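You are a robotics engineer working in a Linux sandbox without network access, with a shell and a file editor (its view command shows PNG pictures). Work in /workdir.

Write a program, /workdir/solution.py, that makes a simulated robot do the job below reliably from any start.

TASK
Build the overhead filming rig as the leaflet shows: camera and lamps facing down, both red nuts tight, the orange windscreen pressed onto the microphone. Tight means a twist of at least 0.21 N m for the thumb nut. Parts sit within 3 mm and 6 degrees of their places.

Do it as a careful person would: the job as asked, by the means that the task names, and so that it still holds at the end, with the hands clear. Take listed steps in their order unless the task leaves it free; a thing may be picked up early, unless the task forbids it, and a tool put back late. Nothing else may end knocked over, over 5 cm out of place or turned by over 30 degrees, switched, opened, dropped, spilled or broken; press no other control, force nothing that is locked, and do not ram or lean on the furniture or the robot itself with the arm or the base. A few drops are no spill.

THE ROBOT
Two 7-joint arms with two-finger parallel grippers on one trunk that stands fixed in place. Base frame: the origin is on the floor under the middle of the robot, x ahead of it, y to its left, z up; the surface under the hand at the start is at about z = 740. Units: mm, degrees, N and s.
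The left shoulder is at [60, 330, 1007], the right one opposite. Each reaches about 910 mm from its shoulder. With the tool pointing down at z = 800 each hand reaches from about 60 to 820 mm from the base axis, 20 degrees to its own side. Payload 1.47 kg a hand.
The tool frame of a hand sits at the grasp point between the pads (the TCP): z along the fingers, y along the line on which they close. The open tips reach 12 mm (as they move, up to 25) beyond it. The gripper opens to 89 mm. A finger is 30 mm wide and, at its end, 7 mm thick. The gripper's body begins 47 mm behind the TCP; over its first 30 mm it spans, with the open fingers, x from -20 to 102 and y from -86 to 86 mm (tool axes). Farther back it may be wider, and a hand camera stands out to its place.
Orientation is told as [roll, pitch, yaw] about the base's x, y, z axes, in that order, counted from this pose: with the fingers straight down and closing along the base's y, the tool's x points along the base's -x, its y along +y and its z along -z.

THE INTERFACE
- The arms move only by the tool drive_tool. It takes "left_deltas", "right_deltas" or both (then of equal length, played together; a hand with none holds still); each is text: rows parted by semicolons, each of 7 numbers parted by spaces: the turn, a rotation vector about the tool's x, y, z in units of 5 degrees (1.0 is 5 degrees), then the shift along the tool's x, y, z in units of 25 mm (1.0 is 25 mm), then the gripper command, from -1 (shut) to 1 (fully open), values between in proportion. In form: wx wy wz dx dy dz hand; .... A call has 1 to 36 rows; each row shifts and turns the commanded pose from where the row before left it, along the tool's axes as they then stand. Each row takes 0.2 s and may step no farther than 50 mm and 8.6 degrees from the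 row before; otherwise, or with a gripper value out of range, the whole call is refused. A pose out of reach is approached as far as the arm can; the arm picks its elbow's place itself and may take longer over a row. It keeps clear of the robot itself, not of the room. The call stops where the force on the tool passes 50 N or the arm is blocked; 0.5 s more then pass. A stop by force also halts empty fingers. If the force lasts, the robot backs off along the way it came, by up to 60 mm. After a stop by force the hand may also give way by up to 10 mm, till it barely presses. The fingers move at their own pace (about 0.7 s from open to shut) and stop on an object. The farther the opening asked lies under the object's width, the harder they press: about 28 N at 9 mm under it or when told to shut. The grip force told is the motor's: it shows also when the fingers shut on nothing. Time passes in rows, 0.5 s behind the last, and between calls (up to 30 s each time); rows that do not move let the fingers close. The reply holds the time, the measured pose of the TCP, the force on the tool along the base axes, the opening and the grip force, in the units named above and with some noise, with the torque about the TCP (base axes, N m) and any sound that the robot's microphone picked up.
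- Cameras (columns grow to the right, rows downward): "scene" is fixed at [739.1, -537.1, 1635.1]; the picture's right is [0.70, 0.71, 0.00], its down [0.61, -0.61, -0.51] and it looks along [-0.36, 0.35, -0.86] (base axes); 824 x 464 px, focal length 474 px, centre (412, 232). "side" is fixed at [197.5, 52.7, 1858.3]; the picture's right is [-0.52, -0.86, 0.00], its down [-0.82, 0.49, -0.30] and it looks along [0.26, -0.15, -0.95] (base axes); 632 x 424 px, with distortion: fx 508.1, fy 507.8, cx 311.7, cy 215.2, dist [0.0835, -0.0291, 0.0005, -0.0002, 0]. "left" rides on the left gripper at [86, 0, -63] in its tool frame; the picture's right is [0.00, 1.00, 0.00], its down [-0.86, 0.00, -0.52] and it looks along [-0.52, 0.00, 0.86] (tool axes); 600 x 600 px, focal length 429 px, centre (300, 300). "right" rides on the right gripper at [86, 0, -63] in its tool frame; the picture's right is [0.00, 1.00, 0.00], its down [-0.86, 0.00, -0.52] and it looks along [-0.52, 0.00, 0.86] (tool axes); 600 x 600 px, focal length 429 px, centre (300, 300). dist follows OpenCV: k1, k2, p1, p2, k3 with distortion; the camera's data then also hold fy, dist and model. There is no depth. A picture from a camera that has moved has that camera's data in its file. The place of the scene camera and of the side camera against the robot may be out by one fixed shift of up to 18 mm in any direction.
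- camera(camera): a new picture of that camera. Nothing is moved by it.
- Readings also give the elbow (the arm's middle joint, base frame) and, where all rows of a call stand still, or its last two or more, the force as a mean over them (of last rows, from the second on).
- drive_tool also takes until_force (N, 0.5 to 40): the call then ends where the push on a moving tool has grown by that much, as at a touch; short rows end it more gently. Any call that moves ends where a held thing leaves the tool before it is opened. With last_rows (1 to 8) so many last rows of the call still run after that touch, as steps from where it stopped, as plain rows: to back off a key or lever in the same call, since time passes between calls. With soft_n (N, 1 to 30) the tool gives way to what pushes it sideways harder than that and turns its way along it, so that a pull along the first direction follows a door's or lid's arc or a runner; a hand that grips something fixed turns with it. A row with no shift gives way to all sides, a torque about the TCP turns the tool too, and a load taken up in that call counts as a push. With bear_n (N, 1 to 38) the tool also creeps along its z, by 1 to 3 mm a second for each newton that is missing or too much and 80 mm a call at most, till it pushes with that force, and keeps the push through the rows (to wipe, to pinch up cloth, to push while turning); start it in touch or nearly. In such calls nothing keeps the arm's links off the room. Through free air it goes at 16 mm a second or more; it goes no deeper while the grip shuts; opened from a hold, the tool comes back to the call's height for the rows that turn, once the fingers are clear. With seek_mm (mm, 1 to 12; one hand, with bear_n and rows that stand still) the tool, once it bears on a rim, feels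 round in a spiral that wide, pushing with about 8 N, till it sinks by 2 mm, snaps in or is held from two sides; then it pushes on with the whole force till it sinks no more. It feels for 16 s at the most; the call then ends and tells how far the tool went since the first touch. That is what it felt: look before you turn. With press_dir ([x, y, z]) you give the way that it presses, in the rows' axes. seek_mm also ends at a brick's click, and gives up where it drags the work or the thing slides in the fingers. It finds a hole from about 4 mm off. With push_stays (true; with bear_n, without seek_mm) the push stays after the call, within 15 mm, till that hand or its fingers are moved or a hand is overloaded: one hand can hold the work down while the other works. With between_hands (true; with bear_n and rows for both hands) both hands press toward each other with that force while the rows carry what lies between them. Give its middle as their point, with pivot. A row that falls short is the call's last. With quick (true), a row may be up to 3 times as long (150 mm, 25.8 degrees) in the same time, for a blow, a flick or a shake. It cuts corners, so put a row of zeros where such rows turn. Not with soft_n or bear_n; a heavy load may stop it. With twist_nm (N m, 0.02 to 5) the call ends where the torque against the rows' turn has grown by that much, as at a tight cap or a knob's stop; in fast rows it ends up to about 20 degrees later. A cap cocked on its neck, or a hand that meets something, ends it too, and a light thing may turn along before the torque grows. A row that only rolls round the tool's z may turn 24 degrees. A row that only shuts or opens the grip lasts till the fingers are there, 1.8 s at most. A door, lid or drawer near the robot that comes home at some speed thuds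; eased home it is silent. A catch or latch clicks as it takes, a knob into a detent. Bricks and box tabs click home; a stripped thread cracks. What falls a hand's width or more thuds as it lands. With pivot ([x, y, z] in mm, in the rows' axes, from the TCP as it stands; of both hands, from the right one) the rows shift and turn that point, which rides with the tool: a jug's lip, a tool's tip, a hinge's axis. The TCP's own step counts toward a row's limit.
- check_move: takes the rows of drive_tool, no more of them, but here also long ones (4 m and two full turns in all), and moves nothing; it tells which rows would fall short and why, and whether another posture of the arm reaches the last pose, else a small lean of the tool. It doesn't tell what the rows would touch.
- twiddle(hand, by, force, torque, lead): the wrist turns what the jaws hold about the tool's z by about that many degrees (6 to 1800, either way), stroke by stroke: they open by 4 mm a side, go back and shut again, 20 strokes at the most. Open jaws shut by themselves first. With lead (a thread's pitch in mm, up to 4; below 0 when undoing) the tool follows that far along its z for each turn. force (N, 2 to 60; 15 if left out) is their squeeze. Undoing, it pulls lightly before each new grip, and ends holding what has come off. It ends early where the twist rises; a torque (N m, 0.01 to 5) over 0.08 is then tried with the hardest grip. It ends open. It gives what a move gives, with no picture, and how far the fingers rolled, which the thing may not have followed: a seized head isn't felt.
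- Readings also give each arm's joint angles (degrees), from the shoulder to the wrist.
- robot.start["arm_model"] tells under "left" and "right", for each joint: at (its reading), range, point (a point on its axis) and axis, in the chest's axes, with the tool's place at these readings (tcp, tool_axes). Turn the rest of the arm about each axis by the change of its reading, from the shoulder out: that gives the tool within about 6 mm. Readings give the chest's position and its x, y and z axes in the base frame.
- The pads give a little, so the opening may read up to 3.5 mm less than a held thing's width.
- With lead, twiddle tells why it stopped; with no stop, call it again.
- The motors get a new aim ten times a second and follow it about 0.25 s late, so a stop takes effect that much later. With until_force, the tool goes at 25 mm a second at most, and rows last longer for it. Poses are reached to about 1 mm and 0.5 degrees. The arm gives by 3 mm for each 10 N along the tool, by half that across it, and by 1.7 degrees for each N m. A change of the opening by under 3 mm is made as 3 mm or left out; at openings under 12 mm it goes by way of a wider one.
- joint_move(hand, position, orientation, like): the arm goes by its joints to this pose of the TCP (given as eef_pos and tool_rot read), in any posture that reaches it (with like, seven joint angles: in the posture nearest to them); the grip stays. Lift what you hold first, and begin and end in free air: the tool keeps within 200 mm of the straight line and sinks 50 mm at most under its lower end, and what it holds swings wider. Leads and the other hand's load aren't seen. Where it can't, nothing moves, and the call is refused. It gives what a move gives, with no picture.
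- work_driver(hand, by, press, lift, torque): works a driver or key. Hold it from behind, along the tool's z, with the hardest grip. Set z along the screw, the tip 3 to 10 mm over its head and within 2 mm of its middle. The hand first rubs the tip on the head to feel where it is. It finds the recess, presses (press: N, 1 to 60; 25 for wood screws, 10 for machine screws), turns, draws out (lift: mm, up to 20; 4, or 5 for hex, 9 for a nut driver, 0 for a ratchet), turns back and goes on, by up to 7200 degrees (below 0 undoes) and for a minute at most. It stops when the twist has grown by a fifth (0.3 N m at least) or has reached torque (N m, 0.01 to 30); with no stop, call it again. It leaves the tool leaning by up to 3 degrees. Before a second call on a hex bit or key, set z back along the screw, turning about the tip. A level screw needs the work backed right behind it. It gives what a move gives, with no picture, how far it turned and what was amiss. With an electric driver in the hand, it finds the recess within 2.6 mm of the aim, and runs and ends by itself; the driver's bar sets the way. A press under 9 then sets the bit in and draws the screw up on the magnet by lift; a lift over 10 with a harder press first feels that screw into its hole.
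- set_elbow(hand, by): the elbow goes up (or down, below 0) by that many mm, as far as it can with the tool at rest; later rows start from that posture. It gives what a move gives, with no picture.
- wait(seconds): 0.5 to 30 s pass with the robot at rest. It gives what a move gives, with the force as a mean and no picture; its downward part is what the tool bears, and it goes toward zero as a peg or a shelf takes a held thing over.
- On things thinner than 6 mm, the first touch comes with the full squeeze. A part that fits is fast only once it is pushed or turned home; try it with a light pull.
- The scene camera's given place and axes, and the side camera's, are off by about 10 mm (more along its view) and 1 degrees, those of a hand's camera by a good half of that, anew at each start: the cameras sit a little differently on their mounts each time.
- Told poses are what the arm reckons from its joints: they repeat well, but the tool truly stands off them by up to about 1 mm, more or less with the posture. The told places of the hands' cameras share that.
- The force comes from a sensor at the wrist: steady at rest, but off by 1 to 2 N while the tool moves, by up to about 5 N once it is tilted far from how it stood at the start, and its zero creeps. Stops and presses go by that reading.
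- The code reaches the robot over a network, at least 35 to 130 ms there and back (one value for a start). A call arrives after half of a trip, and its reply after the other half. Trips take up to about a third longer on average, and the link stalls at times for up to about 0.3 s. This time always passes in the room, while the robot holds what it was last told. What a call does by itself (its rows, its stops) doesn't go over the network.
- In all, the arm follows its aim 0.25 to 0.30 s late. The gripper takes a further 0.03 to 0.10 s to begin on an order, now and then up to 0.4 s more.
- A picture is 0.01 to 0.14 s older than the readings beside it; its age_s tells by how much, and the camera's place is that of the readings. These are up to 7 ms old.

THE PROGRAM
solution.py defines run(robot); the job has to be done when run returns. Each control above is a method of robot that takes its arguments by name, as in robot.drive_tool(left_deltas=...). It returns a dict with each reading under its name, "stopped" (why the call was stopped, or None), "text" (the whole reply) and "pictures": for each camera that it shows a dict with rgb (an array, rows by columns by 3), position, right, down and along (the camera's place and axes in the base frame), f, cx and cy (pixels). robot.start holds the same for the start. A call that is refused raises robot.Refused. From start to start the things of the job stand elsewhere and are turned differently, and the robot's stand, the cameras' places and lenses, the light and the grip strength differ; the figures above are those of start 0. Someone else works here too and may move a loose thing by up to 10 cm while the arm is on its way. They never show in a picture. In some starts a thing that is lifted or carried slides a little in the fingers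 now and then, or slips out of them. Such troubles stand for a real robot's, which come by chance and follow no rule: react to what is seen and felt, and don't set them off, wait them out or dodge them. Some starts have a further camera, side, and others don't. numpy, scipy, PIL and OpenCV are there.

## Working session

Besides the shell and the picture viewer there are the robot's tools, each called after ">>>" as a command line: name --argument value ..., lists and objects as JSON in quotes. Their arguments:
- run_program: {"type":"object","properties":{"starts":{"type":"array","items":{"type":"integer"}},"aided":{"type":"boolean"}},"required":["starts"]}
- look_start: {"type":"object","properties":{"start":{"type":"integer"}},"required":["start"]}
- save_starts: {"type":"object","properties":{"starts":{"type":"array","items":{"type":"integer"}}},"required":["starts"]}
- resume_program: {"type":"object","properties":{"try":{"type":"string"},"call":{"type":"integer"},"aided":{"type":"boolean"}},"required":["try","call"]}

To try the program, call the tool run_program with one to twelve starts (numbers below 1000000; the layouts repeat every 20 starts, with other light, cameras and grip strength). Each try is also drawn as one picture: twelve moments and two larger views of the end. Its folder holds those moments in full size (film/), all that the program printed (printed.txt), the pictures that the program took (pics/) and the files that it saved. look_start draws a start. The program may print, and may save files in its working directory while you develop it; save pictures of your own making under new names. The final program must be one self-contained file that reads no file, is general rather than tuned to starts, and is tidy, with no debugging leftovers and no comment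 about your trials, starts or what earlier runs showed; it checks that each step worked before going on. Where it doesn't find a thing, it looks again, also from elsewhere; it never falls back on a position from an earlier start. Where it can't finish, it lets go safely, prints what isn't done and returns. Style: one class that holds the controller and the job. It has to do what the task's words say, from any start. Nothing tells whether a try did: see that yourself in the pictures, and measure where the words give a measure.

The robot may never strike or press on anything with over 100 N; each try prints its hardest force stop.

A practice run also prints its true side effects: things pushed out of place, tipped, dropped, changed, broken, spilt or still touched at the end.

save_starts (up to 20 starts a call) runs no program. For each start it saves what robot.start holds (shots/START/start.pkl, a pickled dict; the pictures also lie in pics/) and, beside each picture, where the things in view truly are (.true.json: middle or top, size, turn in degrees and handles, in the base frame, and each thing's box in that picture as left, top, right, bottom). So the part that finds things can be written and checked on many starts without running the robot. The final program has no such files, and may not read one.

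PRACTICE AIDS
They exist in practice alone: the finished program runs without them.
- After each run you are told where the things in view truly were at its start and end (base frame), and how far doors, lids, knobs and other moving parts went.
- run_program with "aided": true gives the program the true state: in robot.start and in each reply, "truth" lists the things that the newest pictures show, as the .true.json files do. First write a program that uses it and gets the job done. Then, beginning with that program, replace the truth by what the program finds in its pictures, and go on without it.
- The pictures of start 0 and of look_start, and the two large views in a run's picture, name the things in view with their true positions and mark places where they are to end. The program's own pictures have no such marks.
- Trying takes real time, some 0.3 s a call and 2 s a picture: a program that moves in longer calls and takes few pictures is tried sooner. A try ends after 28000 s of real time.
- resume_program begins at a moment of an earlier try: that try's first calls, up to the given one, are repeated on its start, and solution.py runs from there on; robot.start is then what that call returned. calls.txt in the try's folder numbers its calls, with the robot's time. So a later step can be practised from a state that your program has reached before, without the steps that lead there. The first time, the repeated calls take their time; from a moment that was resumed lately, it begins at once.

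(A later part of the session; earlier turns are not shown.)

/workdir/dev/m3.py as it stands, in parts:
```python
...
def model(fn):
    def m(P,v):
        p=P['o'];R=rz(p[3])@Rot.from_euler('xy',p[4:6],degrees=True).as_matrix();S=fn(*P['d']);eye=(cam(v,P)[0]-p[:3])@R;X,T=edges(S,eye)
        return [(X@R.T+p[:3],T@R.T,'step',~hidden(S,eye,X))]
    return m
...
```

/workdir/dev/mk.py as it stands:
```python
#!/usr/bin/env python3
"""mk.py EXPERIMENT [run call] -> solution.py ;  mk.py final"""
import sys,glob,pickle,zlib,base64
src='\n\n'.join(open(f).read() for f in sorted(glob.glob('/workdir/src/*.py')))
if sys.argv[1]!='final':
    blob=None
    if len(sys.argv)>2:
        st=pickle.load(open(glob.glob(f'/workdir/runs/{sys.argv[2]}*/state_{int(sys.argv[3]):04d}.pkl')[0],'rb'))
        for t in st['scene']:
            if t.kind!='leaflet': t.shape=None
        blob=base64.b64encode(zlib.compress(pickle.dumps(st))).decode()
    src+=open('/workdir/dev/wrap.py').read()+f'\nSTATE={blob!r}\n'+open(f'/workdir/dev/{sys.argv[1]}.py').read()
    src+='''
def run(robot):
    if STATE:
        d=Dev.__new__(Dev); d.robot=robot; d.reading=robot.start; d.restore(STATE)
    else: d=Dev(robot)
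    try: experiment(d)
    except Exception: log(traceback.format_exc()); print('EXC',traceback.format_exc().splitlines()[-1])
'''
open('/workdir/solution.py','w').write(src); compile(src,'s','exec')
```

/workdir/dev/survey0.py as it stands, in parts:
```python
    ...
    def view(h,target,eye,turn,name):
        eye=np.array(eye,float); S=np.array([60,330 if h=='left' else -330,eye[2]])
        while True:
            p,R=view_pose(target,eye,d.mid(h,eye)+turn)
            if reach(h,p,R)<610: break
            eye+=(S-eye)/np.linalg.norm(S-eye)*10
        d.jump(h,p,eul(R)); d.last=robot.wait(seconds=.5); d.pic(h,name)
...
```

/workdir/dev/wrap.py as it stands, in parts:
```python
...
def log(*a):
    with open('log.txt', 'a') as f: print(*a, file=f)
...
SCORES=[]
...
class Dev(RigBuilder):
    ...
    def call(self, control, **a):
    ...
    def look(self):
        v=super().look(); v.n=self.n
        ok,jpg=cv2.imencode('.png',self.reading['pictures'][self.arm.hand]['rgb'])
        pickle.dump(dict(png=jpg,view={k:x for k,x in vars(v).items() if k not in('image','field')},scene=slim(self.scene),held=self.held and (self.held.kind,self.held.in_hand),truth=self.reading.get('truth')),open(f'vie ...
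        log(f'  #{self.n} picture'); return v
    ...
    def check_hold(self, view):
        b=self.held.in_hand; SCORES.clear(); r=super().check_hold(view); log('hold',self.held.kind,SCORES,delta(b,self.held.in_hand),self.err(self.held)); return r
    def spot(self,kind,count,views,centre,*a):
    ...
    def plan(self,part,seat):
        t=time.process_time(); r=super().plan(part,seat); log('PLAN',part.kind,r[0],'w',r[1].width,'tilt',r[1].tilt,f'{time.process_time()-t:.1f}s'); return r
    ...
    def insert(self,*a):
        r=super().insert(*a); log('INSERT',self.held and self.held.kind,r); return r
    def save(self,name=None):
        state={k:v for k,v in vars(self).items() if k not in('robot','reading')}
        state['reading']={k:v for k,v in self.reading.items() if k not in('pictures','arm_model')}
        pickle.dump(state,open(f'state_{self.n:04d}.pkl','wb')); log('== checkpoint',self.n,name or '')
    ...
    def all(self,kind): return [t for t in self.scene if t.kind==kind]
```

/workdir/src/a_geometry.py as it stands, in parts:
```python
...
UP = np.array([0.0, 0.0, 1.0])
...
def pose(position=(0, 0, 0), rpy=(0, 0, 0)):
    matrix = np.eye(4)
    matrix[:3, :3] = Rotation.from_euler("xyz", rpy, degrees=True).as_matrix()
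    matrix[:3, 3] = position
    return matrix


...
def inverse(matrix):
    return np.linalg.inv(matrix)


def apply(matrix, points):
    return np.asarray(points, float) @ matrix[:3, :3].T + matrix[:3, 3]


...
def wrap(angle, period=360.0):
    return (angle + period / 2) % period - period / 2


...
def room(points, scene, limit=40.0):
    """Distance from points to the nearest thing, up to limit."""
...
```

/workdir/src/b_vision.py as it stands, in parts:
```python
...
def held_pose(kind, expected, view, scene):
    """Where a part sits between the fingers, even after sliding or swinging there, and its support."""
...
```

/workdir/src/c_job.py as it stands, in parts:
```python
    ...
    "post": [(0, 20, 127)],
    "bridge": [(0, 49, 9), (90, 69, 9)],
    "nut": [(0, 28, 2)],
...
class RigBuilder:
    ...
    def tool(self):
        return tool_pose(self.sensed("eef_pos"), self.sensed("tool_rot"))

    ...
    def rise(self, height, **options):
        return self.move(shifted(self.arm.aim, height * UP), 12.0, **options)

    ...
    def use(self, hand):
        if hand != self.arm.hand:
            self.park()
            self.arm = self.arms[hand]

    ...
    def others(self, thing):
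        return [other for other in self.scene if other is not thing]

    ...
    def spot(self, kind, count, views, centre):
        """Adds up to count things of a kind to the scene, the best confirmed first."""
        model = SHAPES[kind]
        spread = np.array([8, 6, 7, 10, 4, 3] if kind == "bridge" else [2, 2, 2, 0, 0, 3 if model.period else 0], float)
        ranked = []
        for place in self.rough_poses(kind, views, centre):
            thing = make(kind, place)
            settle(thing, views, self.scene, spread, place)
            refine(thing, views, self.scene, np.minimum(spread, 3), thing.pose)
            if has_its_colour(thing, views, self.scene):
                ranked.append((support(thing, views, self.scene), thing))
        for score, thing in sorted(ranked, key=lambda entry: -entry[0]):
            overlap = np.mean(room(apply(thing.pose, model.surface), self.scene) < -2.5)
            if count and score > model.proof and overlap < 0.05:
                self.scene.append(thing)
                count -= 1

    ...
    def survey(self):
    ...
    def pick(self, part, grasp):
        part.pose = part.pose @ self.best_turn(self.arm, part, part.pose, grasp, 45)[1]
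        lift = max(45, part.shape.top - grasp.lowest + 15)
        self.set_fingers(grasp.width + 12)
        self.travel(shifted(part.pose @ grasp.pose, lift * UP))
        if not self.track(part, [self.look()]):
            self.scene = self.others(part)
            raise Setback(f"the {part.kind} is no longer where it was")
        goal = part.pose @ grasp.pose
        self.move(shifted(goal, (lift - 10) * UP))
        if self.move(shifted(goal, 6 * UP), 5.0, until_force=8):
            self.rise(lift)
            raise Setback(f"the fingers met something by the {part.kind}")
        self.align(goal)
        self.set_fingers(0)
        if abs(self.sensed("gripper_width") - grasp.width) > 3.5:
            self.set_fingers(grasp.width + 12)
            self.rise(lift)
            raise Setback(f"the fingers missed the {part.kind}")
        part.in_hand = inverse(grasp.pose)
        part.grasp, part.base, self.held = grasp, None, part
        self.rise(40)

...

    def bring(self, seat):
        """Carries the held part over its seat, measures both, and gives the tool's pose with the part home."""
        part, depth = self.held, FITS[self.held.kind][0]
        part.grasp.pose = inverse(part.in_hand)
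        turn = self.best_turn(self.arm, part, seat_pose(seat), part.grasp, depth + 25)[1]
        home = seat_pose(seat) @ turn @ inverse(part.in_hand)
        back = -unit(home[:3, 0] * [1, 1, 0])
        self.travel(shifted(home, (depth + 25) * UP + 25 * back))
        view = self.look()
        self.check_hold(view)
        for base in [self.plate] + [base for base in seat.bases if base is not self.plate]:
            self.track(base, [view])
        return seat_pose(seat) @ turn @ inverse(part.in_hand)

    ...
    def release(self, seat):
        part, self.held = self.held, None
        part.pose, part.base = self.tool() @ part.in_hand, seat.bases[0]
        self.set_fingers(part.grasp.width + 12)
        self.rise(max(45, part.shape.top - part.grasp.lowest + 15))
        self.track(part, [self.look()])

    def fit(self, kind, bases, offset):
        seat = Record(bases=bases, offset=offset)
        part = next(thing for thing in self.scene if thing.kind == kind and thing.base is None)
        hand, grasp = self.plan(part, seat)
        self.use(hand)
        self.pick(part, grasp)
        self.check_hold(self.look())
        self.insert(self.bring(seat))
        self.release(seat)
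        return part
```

View /workdir/v/out.png

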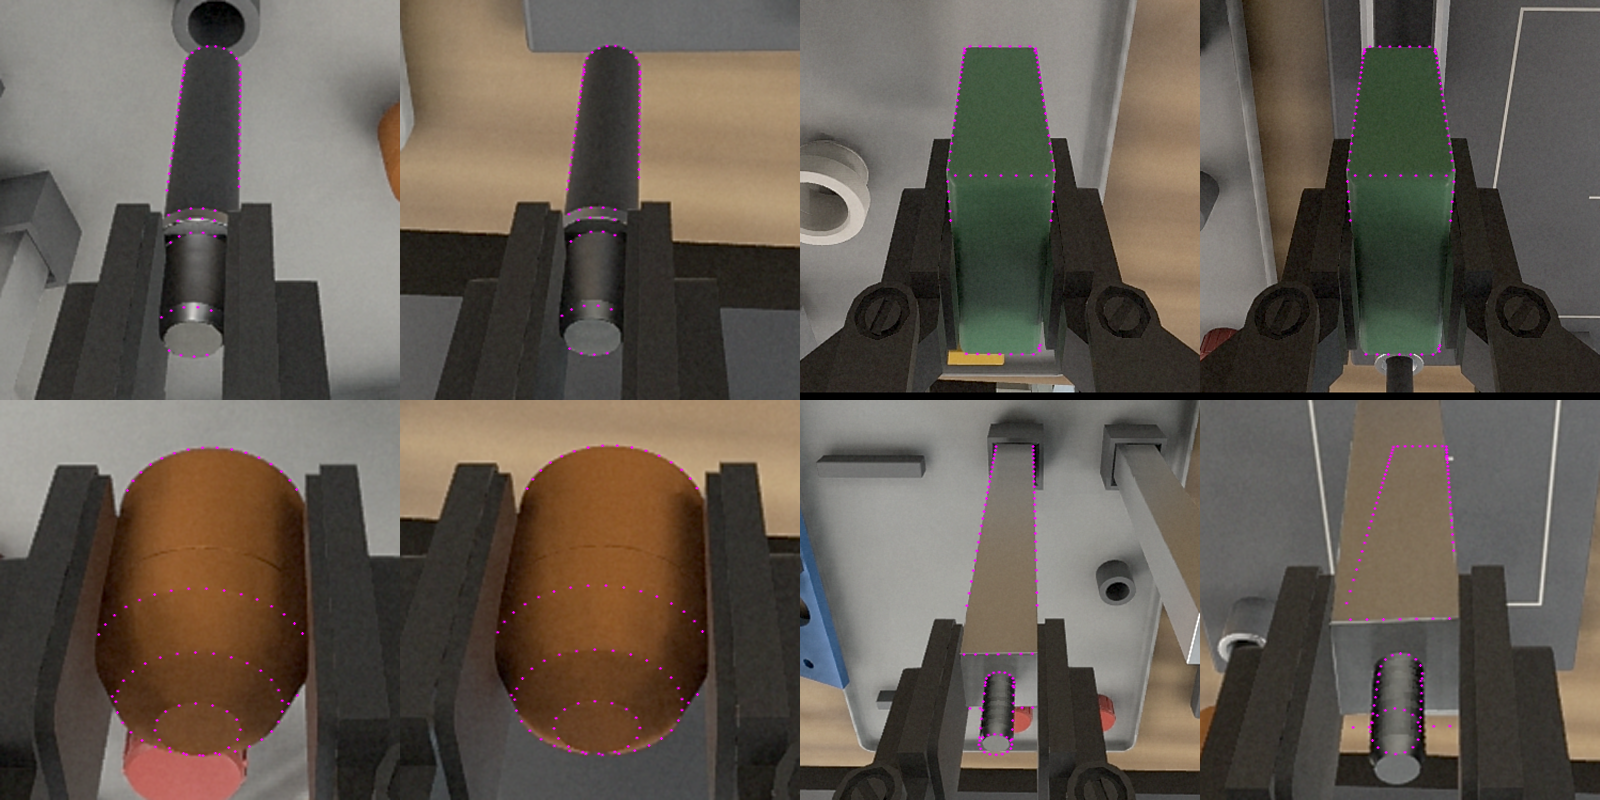

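```bash
cd /workdir && python3 - <<'EOF'
s=open('src/c_job.py').read()
a=s.index("        part.in_hand = inverse(grasp.pose)\n"); b=s.index("    def bring(self, seat):")
s=s[:a]+'''        part.in_hand, clear = inverse(grasp.pose), part.pose[2, 3] + 40
        part.grasp, part.base, self.held = grasp, None, part
        self.rise(40)
        self.check_hold(self.look())
        if part.pose[2, 3] < clear - 4:
            self.rise(clear - part.pose[2, 3])

    def check_hold(self, view):
        """Measures how the part sits between the fingers."""
        part = self.held
        part.pose, score = held_pose(part.kind, view.tool @ part.in_hand, view, self.others(part))
        part.in_hand = inverse(view.tool) @ part.pose
        return score

'''+s[b:]
s=s.replace("""        self.pick(part, grasp)
        self.check_hold(self.look())
""","""        self.pick(part, grasp)
""")
s=s.replace('"bridge": [(0, 49, 9), (90, 69, 9)],','"bridge": [(90, 69, 9), (0, 49, 9)],')
open('src/c_job.py','w').write(s)
s=open('dev/wrap.py').read()
s=s.replace("log('hold',self.held.kind,SCORES,delta","log('hold',self.held.kind,SCORES[0],round(r,2),delta")
open('dev/wrap.py','w').write(s)
EOF
cat > dev/e2.py <<'EOF'
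def experiment(d):
    p=d.plate
    xs=sorted((125,-125),key=lambda x:-np.linalg.norm(apply(p.pose,(x,25,0))-d.arms['left'].shoulder))
    posts=[d.fit('post',[p],(x,25,0)) for x in xs]; d.save('posts')
    seat=Record(bases=posts,offset=(0,0,160)); part=d.all('bridge')[0]
    hand,grasp=d.plan(part,seat); d.use(hand); d.pick(part,grasp); d.save('bridge held')
    home=d.bring(seat); d.save('over')
    d.insert(home); d.look()
EOF
python3 dev/mk.py e2 016 132; grep -c . runs/016_start0/calls.txt; sed -n 130,134p runs/016_start0/calls.txt; cat > dev/ls <<'EOF'
#!/bin/bash
# ls [run-prefix] : log without the plain call lines
/workdir/dev/lg $1 | grep -vE '^  #' | cut -c1-${2:-200}
EOF
chmod +x dev/ls
```

```text
162
130 184.1 s drive_tool
131 185.1 s wait
132 185.2 s camera
133 186.5 s drive_tool
134 188.7 s joint_move
```

>>> resume_program --try "016_start0" --call 132 --aided true

```text
start 0: the program ran to its end; ended at 228 s after 31 calls; force stops 0; side effects: none; picture: runs/017_start0/film.png
truly, at the start (base frame, mm): filming plate middle [450.0, -28.0, 764.0], turned -176.0 degrees; camera bridge middle [477.0, 367.0, 757.0], turned 1.0 degrees; square post middle [520.0, 210.0, 833.0], turned -89.0 degrees; lamp diffuser middle [383.0, -296.0, 756.0], turned -85.0 degrees; puck lamp middle [488.0, -287.0, 764.0], turned -85.0 degrees; square post middle [521.0, 145.0, 833.0], turned -89.0 degrees; lamp diffuser middle [389.0, -371.0, 756.0], turned -85.0 degrees; puck lamp middle [494.0, -362.0, 764.0], turned -85.0 degrees; video camera middle [285.0, -324.0, 765.0], turned -85.0 degrees; camera battery middle [295.0, -439.0, 759.0], turned -85.0 degrees; sound recorder middle [449.0, -441.0, 770.0], turned 5.0 degrees;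 microphone middle [431.0, 143.0, 784.0], turned -89.0 degrees; thumb nut middle [294.0, 210.0, 752.0], turned -89.0 degrees; thumb nut middle [296.0, 142.0, 752.0], turned -89.0 degrees; microphone windscreen middle [380.0, 207.0, 761.0], turned -89.0 degrees; camera tray middle [394.0, -370.0, 748.0], turned -85.0 degrees
truly, at the end (base frame, mm): filming plate middle [450.0, -28.0, 764.0], turned -176.0 degrees; camera bridge middle [477.0, 367.0, 757.0], turned 1.0 degrees; square post middle [577.0, -44.0, 845.0], turned -86.0 degrees; lamp diffuser middle [383.0, -296.0, 756.0], turned -85.0 degrees; puck lamp middle [488.0, -287.0, 764.0], turned -85.0 degrees; square post middle [521.0, 145.0, 833.0], turned -89.0 degrees; lamp diffuser middle [389.0, -371.0, 756.0], turned -85.0 degrees; puck lamp middle [494.0, -362.0, 764.0], turned -85.0 degrees; video camera middle [285.0, -324.0, 765.0], turned -85.0 degrees; camera battery middle [295.0, -439.0, 759.0], turned -85.0 degrees; sound recorder middle [541.0, 48.0, 782.0], turned 4.0 degrees; microphone middle [346.0, 35.0, 796.0], turned 18.0 degrees; thumb nut middle [294.0, 210.0, 752.0], turned -89.0 degrees; thumb nut middle [296.0, 142.0, 752.0], turned -89.0 degrees; microphone windscreen middle [346.0, 34.0, 837.0], turned -129.0 degrees; frame tray middle [409.0, 228.0, 754.0], turned -89.0 degrees
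EXC <run_path>.Setback: the post is no longer where it was
```

```bash
cd /workdir && dev/ls; dev/lg | tail -14 | cut -c1-330
```

```text
PLAN post left w 20 tilt 0 0.0s
track post True [0.73, 0.8] [518.5 210.9 743.4] [  -0.     0.  -178.4] moved [-0.3 -0.2 -0.8] [-0.   0.   0.6] vs truth [-1.5  0.8 -0.6] tilt 0
hold post 0.64 0.64 d[-1.4  0.1 -0.1] r[0.  0.5 0.1] vs truth [-2.1  0.7 -0.9] tilt 0
hold post 0.62 0.64 d[ 1.4 -0.1 -0.2] r[ 0.1 -0.5  0.1] vs truth [-2.4  0.4 -0.4] tilt 0
track plate True [0.93, 0.93] [450.  -27.6 756.9] [  -0.    -0.  -175.8] moved [-0.7 -0.6  0.6] [-0. -0. -0.] vs truth [-0.   0.4  0.9] tilt 0
INSERT post -1.2602531690571368
track post True [0.67, 0.69] [575.  -43.4 755.6] [  -0.2   -0.4 -175.3] moved [-0.2  0.1 -0. ] [0.  0.1 0.4] vs truth [-1.4  0.3 -0.4] tilt 0
PLAN post left w 20 tilt 0 0.0s
track post False [0.14, 0.26] [518.8 211.1 744.2] [ 0.  -0.  91.2] moved [0. 0. 0.] [-0. -0. -0.] vs truth [-2.2 66.1  0.2] tilt 0
Traceback (most recent call last):
  File "solution.py", line 1135, in run
    try: experiment(d)
         ~~~~~~~~~~^^^
  File "solution.py", line 1125, in experiment
    posts=[d.fit('post',[p],(x,25,0)) for x in xs]; d.save('posts')
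           ~~~~~^^^^^^^^^^^^^^^^^^^^^
  File "solution.py", line 1053, in fit
    self.pick(part, grasp)
    ~~~~~~~~~^^^^^^^^^^^^^
  File "solution.py", line 994, in pick
    raise Setback(f"the {part.kind} is no longer where it was")
<run_path>.Setback: the post is no longer where it was

Traceback (most recent call last):
  File "solution.py", line 1135, in run
    try: experiment(d)
         ~~~~~~~~~~^^^
  File "solution.py", line 1125, in experiment
    posts=[d.fit('post',[p],(x,25,0)) for x in xs]; d.save('posts')
           ~~~~~^^^^^^^^^^^^^^^^^^^^^
  File "solution.py", line 1053, in fit
    self.pick(part, grasp)
    ~~~~~~~~~^^^^^^^^^^^^^
  File "solution.py", line 994, in pick
    raise Setback(f"the {part.kind} is no longer where it was")
<run_path>.Setback: the post is no longer where it was
```

```bash
cd /workdir && python3 - <<'EOF'
s=open('src/c_job.py').read()
s=s.replace("""            overlap = np.mean(room(apply(thing.pose, model.surface), self.scene) < -2.5)
            if count and score > model.proof and overlap < 0.05:
""","""            overlap = np.mean(room(apply(thing.pose, model.surface), self.scene) < -2.5)
            taken = np.mean(room(apply(thing.pose, model.tops - 3 * UP), self.scene) < -1)
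            if count and score > model.proof and overlap < 0.05 and taken < 0.3:
""")
open('src/c_job.py','w').write(s)
EOF
cat > dev/e2.py <<'EOF'
def experiment(d):
    d.survey(); d.save('survey'); p=d.plate
    xs=sorted((125,-125),key=lambda x:-np.linalg.norm(apply(p.pose,(x,25,0))-d.arms['left'].shoulder))
    posts=[d.fit('post',[p],(x,25,0)) for x in xs]; d.save('posts')
    seat=Record(bases=posts,offset=(0,0,160)); part=d.all('bridge')[0]
    hand,grasp=d.plan(part,seat); d.use(hand); d.pick(part,grasp); d.save('bridge held')
    home=d.bring(seat); d.save('over')
    d.insert(home); d.look()
EOF
python3 dev/mk.py e2
```

```text
(no output)
```

>>> run_program --starts '[0]' --aided true

```text
start 0: the program ran to its end; ended at 110 s after 69 calls; force stops 0; side effects: none; picture: runs/018_start0/film.png
truly, at the start (base frame, mm): filming plate middle [450.0, -28.0, 764.0], turned -176.0 degrees; camera bridge middle [477.0, 367.0, 757.0], turned 1.0 degrees; square post middle [520.0, 210.0, 833.0], turned -89.0 degrees; lamp diffuser middle [383.0, -296.0, 756.0], turned -85.0 degrees; puck lamp middle [488.0, -287.0, 764.0], turned -85.0 degrees; square post middle [521.0, 145.0, 833.0], turned -89.0 degrees; lamp diffuser middle [389.0, -371.0, 756.0], turned -85.0 degrees; puck lamp middle [494.0, -362.0, 764.0], turned -85.0 degrees; video camera middle [285.0, -324.0, 765.0], turned -85.0 degrees; camera battery middle [295.0, -439.0, 759.0], turned -85.0 degrees; sound recorder middle [449.0, -441.0, 770.0], turned 5.0 degrees; microphone middle [431.0, 143.0, 784.0], turned -89.0 degrees; thumb nut middle [294.0, 210.0, 752.0], turned -89.0 degrees; thumb nut middle [296.0, 142.0, 752.0], turned -89.0 degrees; microphone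 windscreen middle [380.0, 207.0, 761.0], turned -89.0 degrees; camera tray middle [394.0, -370.0, 748.0], turned -85.0 degrees
truly, at the end (base frame, mm): filming plate middle [450.0, -28.0, 764.0], turned -176.0 degrees; camera bridge middle [477.0, 367.0, 757.0], turned 1.0 degrees; square post middle [558.0, -9.0, 845.0], turned -7.0 degrees; lamp diffuser middle [383.0, -296.0, 756.0], turned -85.0 degrees; puck lamp middle [488.0, -287.0, 764.0], turned -85.0 degrees; square post middle [521.0, 145.0, 833.0], turned -89.0 degrees; lamp diffuser middle [389.0, -371.0, 756.0], turned -85.0 degrees; puck lamp middle [494.0, -362.0, 764.0], turned -85.0 degrees; video camera middle [285.0, -324.0, 765.0], turned -85.0 degrees; camera battery middle [295.0, -439.0, 759.0], turned -85.0 degrees; sound recorder middle [449.0, -441.0, 770.0], turned 5.0 degrees; microphone middle [431.0, 143.0, 784.0], turned -89.0 degrees; thumb nut middle [294.0, 210.0, 752.0], turned -89.0 degrees; thumb nut middle [296.0, 142.0, 752.0], turned -89.0 degrees; microphone windscreen middle [380.0, 207.0, 761.0], turned -89.0 degrees; camera tray middle [394.0, -370.0, 748.0], turned -85.0 degrees
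EXC <run_path>.Setback: the hand was stopped on its way
```

```bash
cd /workdir; dev/ls | grep -v '^spot'; dev/lg | tail -8 | cut -c1-330
```

```text
mount d[ 9.5 -4.2 -7.8] r[0.4 0.  0.2] plate [450.2 -27.1 756.9] [   0.     0.  -175.8]
mount d[-1.  -0.2 -4.8] r[ 0.1 -0.1  0.2] plate [450.1 -28.3 756. ] [   0.     0.  -175.9]
== checkpoint 53 survey
PLAN post left w 20 tilt 0 0.0s
track post True [0.7, 0.76] [518.9 211.7 743.9] [ 0.1 -0.1 91.5] moved [ 0.2  0.5 -0.6] [ 0.1 -0.1  0.3] vs truth [-0.9  1.5 -0.1] tilt 0
hold post 0.71 0.71 d[-0.4 -0.7  0.2] r[-0.3  0.2  0.2] vs truth [-0.1  0.7 -0.1] tilt 0
Traceback (most recent call last):
  File "solution.py", line 1136, in run
    try: experiment(d)
         ~~~~~~~~~~^^^
  File "solution.py", line 1126, in experiment
    posts=[d.fit('post',[p],(x,25,0)) for x in xs]; d.save('posts')
           ~~~~~^^^^^^^^^^^^^^^^^^^^^
  File "solution.py", line 1055, in fit
    self.insert(self.bring(seat))
                ~~~~~~~~~~^^^^^^
  File "solution.py", line 1028, in bring
    self.travel(shifted(home, (depth + 25) * UP + 25 * back))
    ~~~~~~~~~~~^^^^^^^^^^^^^^^^^^^^^^^^^^^^^^^^^^^^^^^^^^^^^^
  File "solution.py", line 787, in travel
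    self.jump(waypoint)
    ~~~~~~~~~^^^^^^^^^^
  File "solution.py", line 739, in jump
    raise Setback("the hand was stopped on its way")
<run_path>.Setback: the hand was stopped on its way

    ~~~~~~~~~~~^^^^^^^^^^^^^^^^^^^^^^^^^^^^^^^^^^^^^^^^^^^^^^
  File "solution.py", line 787, in travel
    self.jump(waypoint)
    ~~~~~~~~~^^^^^^^^^^
  File "solution.py", line 739, in jump
    raise Setback("the hand was stopped on its way")
<run_path>.Setback: the hand was stopped on its way
```

```bash
cd /workdir && dev/lg | grep '^  #' | tail -6 | cut -c1-420
```

```text
  #63 t100.7 l drive3  p[518.9, 211.5, 895.7] [0.3, 0.2, 91.7] e[-0.4  0.1 -0.1] F[0.3, -0.1, 0.1] T[0.02, 0.04, 0.01] w31.5 J[8, 5, 6, 122, 0, 52, -73]
  #64 t101.7 l drive1  p[519.0, 211.5, 895.8] [0.3, 0.2, 91.7] e[-0.3  0.1 -0. ] F[0.7, 0.0, 0.0] T[0.0, 0.05, 0.0] w20.0 J[8, 5, 6, 122, 0, 52, -73]
  #65 t103.0 l drive4  p[519.1, 212.2, 935.3] [0.4, 0.2, 91.7] e[-0.2  0.8 -0.5] F[0.3, 0.2, -1.1] T[-0.02, 0.04, 0.01] w20.0 J[7, 2, 6, 118, 0, 58, -74]
  #67 picture
  #68 t107.5 l joint  p[466.8, 224.2, 1202.6] [-19.2, 5.5, 90.7] e[-0.4 -0.5  1.1] F[0.6, -0.2, 0.0] T[0.04, 0.14, 0.02] w20.0 J[14, -23, 0, 107, 0, 75, -73]
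  #69 t110.3 l joint  p[554.3, -29.3, 988.7] [-1.3, 0.0, 177.4] e[ 2.5 16.7 23.9] F[-0.7, -1.1, -0.7] T[0.11, -0.06, -0.02] w0.0 J[36, 28, 0, 74, -1, 77, 33] heard: thud stopped (left hand): the held thing left the tool; the commanded pose is now the measured one
```

View /workdir/runs/018_start0/film.png

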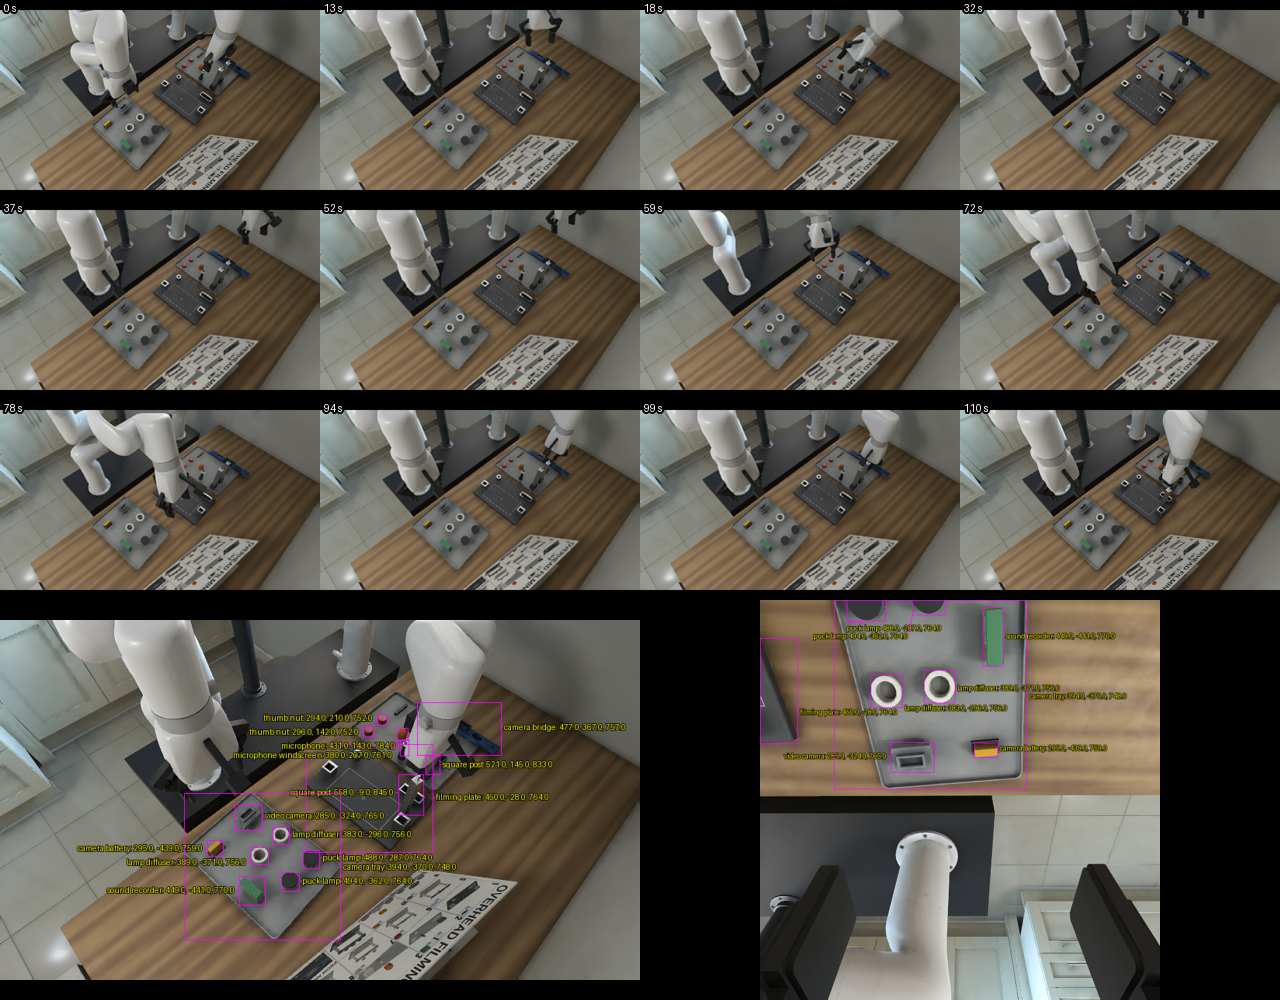

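```bash
cd /workdir && sed -i "s/    d.survey(); d.save('survey'); p=d.plate/    p=d.plate/" dev/e2.py && python3 dev/mk.py e2 018 53
```

```text
(no output)
```

>>> resume_program --try "018_start0" --call 53 --aided true

```text
start 0: the program ran to its end; ended at 184 s after 76 calls; force stops 0; side effects: rig bridge is still touched; picture: runs/019_start0/film.png
truly, at the start (base frame, mm): filming plate middle [450.0, -28.0, 764.0], turned -176.0 degrees; camera bridge middle [477.0, 367.0, 757.0], turned 1.0 degrees; square post middle [520.0, 210.0, 833.0], turned -89.0 degrees; lamp diffuser middle [383.0, -296.0, 756.0], turned -85.0 degrees; puck lamp middle [488.0, -287.0, 764.0], turned -85.0 degrees; square post middle [521.0, 145.0, 833.0], turned -89.0 degrees; lamp diffuser middle [389.0, -371.0, 756.0], turned -85.0 degrees; puck lamp middle [494.0, -362.0, 764.0], turned -85.0 degrees; video camera middle [285.0, -324.0, 765.0], turned -85.0 degrees; camera battery middle [295.0, -439.0, 759.0], turned -85.0 degrees; sound recorder middle [449.0, -441.0, 770.0], turned 5.0 degrees; microphone middle [431.0, 143.0, 784.0], turned -89.0 degrees; thumb nut middle [294.0, 210.0, 752.0], turned -89.0 degrees; thumb nut middle [296.0, 142.0, 752.0], turned -89.0 degrees; microphone windscreen middle [380.0, 207.0, 761.0], turned -89.0 degrees; camera tray middle [394.0, -370.0, 748.0], turned -85.0 degrees
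truly, at the end (base frame, mm): filming plate middle [450.0, -28.0, 764.0], turned -176.0 degrees; camera bridge middle [453.0, -54.0, 925.0], turned -176.0 degrees; square post middle [577.0, -45.0, 845.0], turned 4.0 degrees; lamp diffuser middle [383.0, -296.0, 756.0], turned -85.0 degrees; puck lamp middle [488.0, -287.0, 764.0], turned -85.0 degrees; square post middle [328.0, -62.0, 845.0], turned 4.0 degrees; lamp diffuser middle [389.0, -371.0, 756.0], turned -85.0 degrees; puck lamp middle [494.0, -362.0, 764.0], turned -85.0 degrees; video camera middle [285.0, -324.0, 765.0], turned -85.0 degrees; camera battery middle [295.0, -439.0, 759.0], turned -85.0 degrees; sound recorder middle [449.0, -441.0, 770.0], turned 5.0 degrees; microphone middle [431.0, 143.0, 784.0], turned -89.0 degrees; thumb nut middle [294.0, 210.0, 752.0], turned -89.0 degrees; thumb nut middle [296.0, 142.0, 752.0], turned -89.0 degrees; microphone windscreen middle [379.0, 207.0, 761.0], turned -89.0 degrees; frame tray middle [409.0, 228.0, 754.0], turned -89.0 degrees
```

```bash
cd /workdir; dev/ls | grep -v '^spot'; dev/lg | tail -8 | cut -c1-330
```

```text
PLAN post left w 20 tilt 0 0.1s
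track post True [0.69, 0.75] [519.1 211.6 743.8] [ 0.1 -0.1 91.6] moved [ 0.3  0.4 -0.7] [ 0.1 -0.1  0.4] vs truth [-0.7  1.4 -0.2] tilt 0
hold post 0.59 0.66 d[-0.3  0.5  0.8] r[ 0.2  0.1 -0. ] vs truth [0.2 0.8 0.6] tilt 0
hold post 0.51 0.51 d[ 1.  -0.6 -0. ] r[-0.2 -0.4  0. ] vs truth [-0.1  1.2  2.7] tilt 0
track plate True [0.95, 0.95] [450.  -27.5 756.8] [  -0.     0.  -175.8] moved [-0.1  0.9  0.8] [-0.   0.   0.2] vs truth [0.  0.5 0.8] tilt 0
INSERT post 1.7266190858347272
track post True [0.57, 0.62] [574.6 -43.6 756.9] [  -0.2   -0.9 -175.4] moved [-3.3  0.6 -1.6] [-0.3 -1.   0.1] vs truth [-1.1  1.2  0.9] tilt 0
PLAN post left w 20 tilt 0 0.0s
track post True [0.69, 0.73] [520.3 146.3 744. ] [ 0.2 -0.1 91.9] moved [-0.2  0.1 -0.3] [ 0.2 -0.1  0.3] vs truth [-0.3  1.2  0. ] tilt 0
hold post 0.65 0.65 d[ 1.3 -0.6  0.2] r[-0.2 -0.5  0.1] vs truth [ 0.2  1.5 -0.1] tilt 0
hold post 0.76 0.77 d[ 0.1 -0.1  0.3] r[-0.1  0.   0.2] vs truth [-0.   0.7  1.2] tilt 1
track plate True [0.93, 0.93] [450.2 -26.7 756.7] [  -0.     0.  -175.8] moved [ 0.2  0.8 -0.1] [-0. -0.  0.] vs truth [0.2 1.3 0.7] tilt 0
INSERT post 0.2260985239298634
track post True [0.72, 0.77] [325.8 -61.5 756. ] [  -0.1   -0.7 -175. ] moved [-2.2  0.2 -0.9] [-0.1 -0.6  0.5] vs truth [-1.1  0.4 -0.1] tilt 0
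== checkpoint 105 posts
PLAN bridge left w 69 tilt 0 0.0s
track bridge True [0.6, 0.77] [476.7 364.8 749.3] [  19.    -0.2 -178.5] moved [ 1.6 -0.1 -0.4] [-0.2 -0.2 -0.1] vs truth [-0.4  0.6  0.4] tilt 19
hold bridge 0.57 0.57 d[0.1 0.2 0. ] r[ 0.2 -0.2  0.1] vs truth [ 0.2 -0.2  0.3] tilt 19
== checkpoint 119 bridge held
hold bridge 0.1 0.61 d[-0.2 -0.4 -5.7] r[-0.6  0.4  0.1] vs truth [-0.3  1.4  0.1] tilt 1
track plate True [0.96, 0.96] [450.5 -26.8 756.7] [  -0.    -0.  -175.8] moved [ 0.2 -0.1  0. ] [-0. -0. -0.] vs truth [0.5 1.2 0.7] tilt 0
track post True [0.5, 0.52] [575.6 -43.1 756.8] [  -0.1   -0.9 -175.5] moved [ 0.6 -0.1 -0. ] [ 0.1 -0.  -0.2] vs truth [-0.   1.8  0.8] tilt 0
track post True [0.68, 0.76] [323.9 -59.3 755.9] [  -0.7   -1.1 -175.5] moved [-2.2  2.4 -0.1] [-0.6 -0.4 -0.4] vs truth [-2.3  1.8 -0.2] tilt 0
== checkpoint 123 over
INSERT bridge 0.34257942882834413
track post True [0.68, 0.76] [323.9 -59.3 755.9] [  -0.7   -1.1 -175.5] moved [-2.2  2.4 -0.1] [-0.6 -0.4 -0.4] vs truth [-2.3  1.8 -0.2] tilt 0
== checkpoint 123 over
  #124 t177.7 l drive5  p[452.5, -52.2, 976.1] [-0.3, -0.4, 94.1] e[-0.1 -0.  -0.7] F[0.0, -0.4, -2.8] T[0.06, 0.0, 0.01] w68.8 J[40, 14, 4, 96, -1, 68, -40]
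  #125 t178.8 l drive3  p[452.7, -51.9, 973.8] [-0.1, -0.6, 93.8] e[0.1 0.3 0. ] F[0.4, 0.0, -2.9] T[0.01, 0.05, 0.01] w68.8 J[40, 15, 4, 96, -1, 68, -40]
  #126 t180.0 l drive3  p[452.0, -52.9, 970.9] [-0.1, -0.6, 93.8] e[-0.6 -0.7  0.1] F[0.3, -0.1, -2.8] T[0.02, 0.04, 0.01] w68.8 J[40, 15, 4, 97, -1, 68, -40]
  #127 t182.6 l drive10 {'until_force': 12, 'soft_n': 3} p[452.9, -53.1, 950.1] [0.0, -0.5, 93.8] e[ 0.3 -0.9  6.3] F[-0.8, 0.9, 6.6] T[0.13, 0.26, 0.0] w68.8 J[40, 16, 4, 99, -1, 65, -40]
INSERT bridge 0.34257942882834413
  #129 picture
```

```bash
cd /workdir && cat > dev/e3.py <<'EOF'
def experiment(d):
    posts=d.all('post'); seat=Record(bases=posts,offset=(0,0,160))
    d.insert(d.bring(seat)); d.release(seat); d.save('bridge')
    seat=Record(bases=[posts[1]],offset=(0,0,168)); part=d.all('nut')[0]
    hand,grasp=d.plan(part,seat); d.use(hand); d.pick(part,grasp)
    home=d.bring(seat); d.home=home; d.save('over')
    d.insert(home); d.look(); d.save('on')
    for k in range(4):
        d.call('twiddle',hand=d.arm.hand,by=720,force=15,torque=0.25,lead=1.25); d.arm.aim=d.tool(); d.look()
        log([t for t in d.reading['truth'] if 'nut' in t['name']])
EOF
python3 dev/mk.py e3 019 123
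```

```text
(no output)
```

>>> resume_program --try "019_start0" --call 123 --aided true

```text
start 0: the program ran to its end; ended at 391 s after 48 calls; force stops 0; side effects: none; picture: runs/020_start0/film.png
truly, at the start (base frame, mm): filming plate middle [450.0, -28.0, 764.0], turned -176.0 degrees; camera bridge middle [477.0, 367.0, 757.0], turned 1.0 degrees; square post middle [520.0, 210.0, 833.0], turned -89.0 degrees; lamp diffuser middle [383.0, -296.0, 756.0], turned -85.0 degrees; puck lamp middle [488.0, -287.0, 764.0], turned -85.0 degrees; square post middle [521.0, 145.0, 833.0], turned -89.0 degrees; lamp diffuser middle [389.0, -371.0, 756.0], turned -85.0 degrees; puck lamp middle [494.0, -362.0, 764.0], turned -85.0 degrees; video camera middle [285.0, -324.0, 765.0], turned -85.0 degrees; camera battery middle [295.0, -439.0, 759.0], turned -85.0 degrees; sound recorder middle [449.0, -441.0, 770.0], turned 5.0 degrees; microphone middle [431.0, 143.0, 784.0], turned -89.0 degrees; thumb nut middle [294.0, 210.0, 752.0], turned -89.0 degrees; thumb nut middle [296.0, 142.0, 752.0], turned -89.0 degrees; microphone windscreen middle [380.0, 207.0, 761.0], turned -89.0 degrees; camera tray middle [394.0, -370.0, 748.0], turned -85.0 degrees
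truly, at the end (base frame, mm): filming plate middle [450.0, -28.0, 764.0], turned -176.0 degrees; camera bridge middle [452.0, -53.0, 924.0], turned -176.0 degrees; square post middle [577.0, -45.0, 845.0], turned 4.0 degrees; lamp diffuser middle [383.0, -296.0, 756.0], turned -85.0 degrees; puck lamp middle [488.0, -287.0, 764.0], turned -85.0 degrees; square post middle [328.0, -62.0, 845.0], turned 3.0 degrees; lamp diffuser middle [389.0, -371.0, 756.0], turned -85.0 degrees; puck lamp middle [494.0, -362.0, 764.0], turned -85.0 degrees; video camera middle [285.0, -324.0, 765.0], turned -85.0 degrees; camera battery middle [295.0, -439.0, 759.0], turned -85.0 degrees; sound recorder middle [449.0, -441.0, 770.0], turned 5.0 degrees; microphone middle [431.0, 143.0, 784.0], turned -89.0 degrees; thumb nut middle [328.0, -62.0, 932.0], turned 36.0 degrees; thumb nut middle [296.0, 142.0, 752.0], turned -89.0 degrees; microphone windscreen middle [380.0, 207.0, 761.0], turned -89.0 degrees; frame tray middle [409.0, 228.0, 754.0], turned -89.0 degrees
```

```bash
cd /workdir && dev/ls | grep -v '^spot' | grep -v "^\[{"; dev/lg | tail -17 | cut -c1-700
```

```text
hold bridge 0.14 0.57 d[0.  0.8 6. ] r[ 0.9  0.1 -0.1] vs truth [0.6 1.2 0.5] tilt 0
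track plate True [0.96, 0.96] [450.5 -27.  756.7] [  -0.    -0.  -175.8] moved [ 0.1 -0.2 -0. ] [-0. -0. -0.] vs truth [0.5 1.  0.7] tilt 0
track post True [0.61, 0.57] [576.3 -43.3 756.8] [   0.1   -0.9 -175.5] moved [ 0.6  0.  -0. ] [0.2 0.  0.1] vs truth [0.6 2.  0.8] tilt 0
track post True [0.78, 0.78] [324.  -59.5 755.9] [  -0.7   -1.  -175.6] moved [ 0.1 -0.   0. ] [ 0.   0.  -0.1] vs truth [-2.3  1.6 -0.2] tilt 0
INSERT bridge 0.3048205012001972
track bridge True [0.71, 0.7] [452.8 -52.9 916.8] [0.4 0.3 4.2] moved [-0.3 -0.1  0.2] [ 0.4  0.3 -0. ] vs truth [-0.1  1.1  1.3] tilt 0
== checkpoint 134 bridge
PLAN nut right w 28 tilt 0 0.4s
track nut True [0.35, 0.5] [295.1 209.9 744.2] [ -0.6   1.8 165. ] moved [ 2.  -0.2 -0.7] [-0.6  1.8 -0. ] vs truth [ 0.9 -0.1  0.2] tilt 0
hold nut 0.54 0.6 d[-0.7 -0.1  0.5] r[ 0.   2.3 -0. ] vs truth [0.4 0.2 0.8] tilt 0
hold nut 0.58 0.66 d[ 2.1  0.1 -1.4] r[-0.  -6.6 -0. ] vs truth [-0.  -0.5 -0.8] tilt 3
track plate True [0.92, 0.92] [450.  -27.9 755.8] [  -0.    -0.  -175.9] moved [-0.5 -0.9 -0.9] [-0.  -0.  -0.1] vs truth [-0.   0.1 -0.2] tilt 0
track post True [0.29, 0.52] [327.6 -62.  754.4] [  -0.2    0.  -175.1] moved [ 4.2 -1.9 -0.6] [0.5 1.1 0.7] vs truth [-0.4 -0.3 -1.6] tilt 0
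== checkpoint 153 over
INSERT nut 8.642060763009113
== checkpoint 159 on
  #156 t220.4 r drive3  p[327.1, -62.9, 963.0] [0.3, 4.4, -55.1] e[-0.8  0.4 -0.1] F[0.2, -0.6, -0.6] T[0.1, 0.02, -0.01] w28.0 J[43, -18, 0, 136, 4, 61, -84]
  #157 t221.8 r drive7 {'until_force': 4, 'soft_n': 3} p[327.8, -62.9, 958.7] [0.2, 4.4, -55.1] e[-0.1  0.4 14.6] F[0.4, -0.6, 0.0] T[0.05, 0.04, 0.0] w28.0 J[43, -17, 0, 136, 4, 60, -84] stopped in row 4 (right hand): the force on the tool changed by as much as was asked; the commanded pose now lies on the row's line, as far along as the tool got
INSERT nut 8.642060763009113
  #159 picture
== checkpoint 159 on
  #160 t264.3 r twidd {'by': 720, 'force': 15, 'torque': 0.25, 'lead': 1.25} p[329.3, -64.3, 958.1] [-1.1, -4.5, 124.7] e[ 1.5 -1.4 -0.6] F[0.1, -0.8, -0.2] T[0.13, 0.0, -0.01] w42.0 J[6, -21, 32, 136, 18, 61, 84] fingers rolled: 720.0 strokes: 5
  #162 picture
[{'name': 'thumb nut', 'centre': [328.0, -62.0, 937.0], 'size': [28.0, 28.0, 17.0], 'yaw': 48.0, 'tilt': 0, 'foot_top_z': [929.0, 946.0]}, {'name': 'thumb nut', 'centre': [296.0, 142.0, 752.0], 'size': [28.0, 28.0, 17.0], 'yaw': -89.0, 'tilt': 0, 'foot_top_z': [744.0, 761.0]}]
  #163 t317.0 r twidd {'by': 720, 'force': 15, 'torque': 0.25, 'lead': 1.25} p[329.8, -66.6, 957.9] [-1.1, -4.4, 124.8] e[ 0.5 -2.3 -0.2] F[0.0, -0.6, -0.3] T[0.1, 0.0, -0.01] w42.0 J[5, -22, 33, 137, 18, 61, 83] fingers rolled: 720.0 strokes: 6
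  #165 picture
[{'name': 'thumb nut', 'centre': [328.0, -62.0, 935.0], 'size': [28.0, 28.0, 17.0], 'yaw': 49.0, 'tilt': 0, 'foot_top_z': [926.0, 943.0]}, {'name': 'thumb nut', 'centre': [296.0, 142.0, 752.0], 'size': [28.0, 28.0, 17.0], 'yaw': -89.0, 'tilt': 0, 'foot_top_z': [744.0, 761.0]}]
  #166 t377.2 r twidd {'by': 720, 'force': 15, 'torque': 0.25, 'lead': 1.25} p[329.5, -64.8, 957.3] [-2.8, -3.7, 144.3] e[-0.3  1.8 -0.6] F[0.4, 0.0, 0.1] T[0.0, 0.05, -0.01] w42.0 J[10, -21, 28, 137, 16, 60, 66] fingers rolled: 697.0 strokes: 7 stopped: the twist at the wrist rose to the torque asked for
  #168 picture
[{'name': 'thumb nut', 'centre': [327.0, -62.0, 932.0], 'size': [28.0, 28.0, 17.0], 'yaw': 41.0, 'tilt': 0, 'foot_top_z': [924.0, 941.0]}, {'name': 'thumb nut', 'centre': [296.0, 142.0, 752.0], 'size': [28.0, 28.0, 17.0], 'yaw': -89.0, 'tilt': 0, 'foot_top_z': [744.0, 761.0]}]
  #169 t390.1 r twidd {'by': 720, 'force': 15, 'torque': 0.25, 'lead': 1.25} p[329.1, -64.3, 957.3] [-2.4, -3.6, 137.4] e[-0.4  0.5  0. ] F[0.2, -0.5, 0.1] T[0.07, 0.03, -0.02] w42.0 J[9, -21, 30, 137, 16, 60, 72] fingers rolled: 1.0 strokes: 2 stopped: the twist at the wrist rose to the torque asked for
  #171 picture
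[{'name': 'thumb nut', 'centre': [328.0, -62.0, 932.0], 'size': [28.0, 28.0, 17.0], 'yaw': 36.0, 'tilt': 0, 'foot_top_z': [924.0, 941.0]}, {'name': 'thumb nut', 'centre': [296.0, 142.0, 752.0], 'size': [28.0, 28.0, 17.0], 'yaw': -89.0, 'tilt': 0, 'foot_top_z': [744.0, 761.0]}]
```

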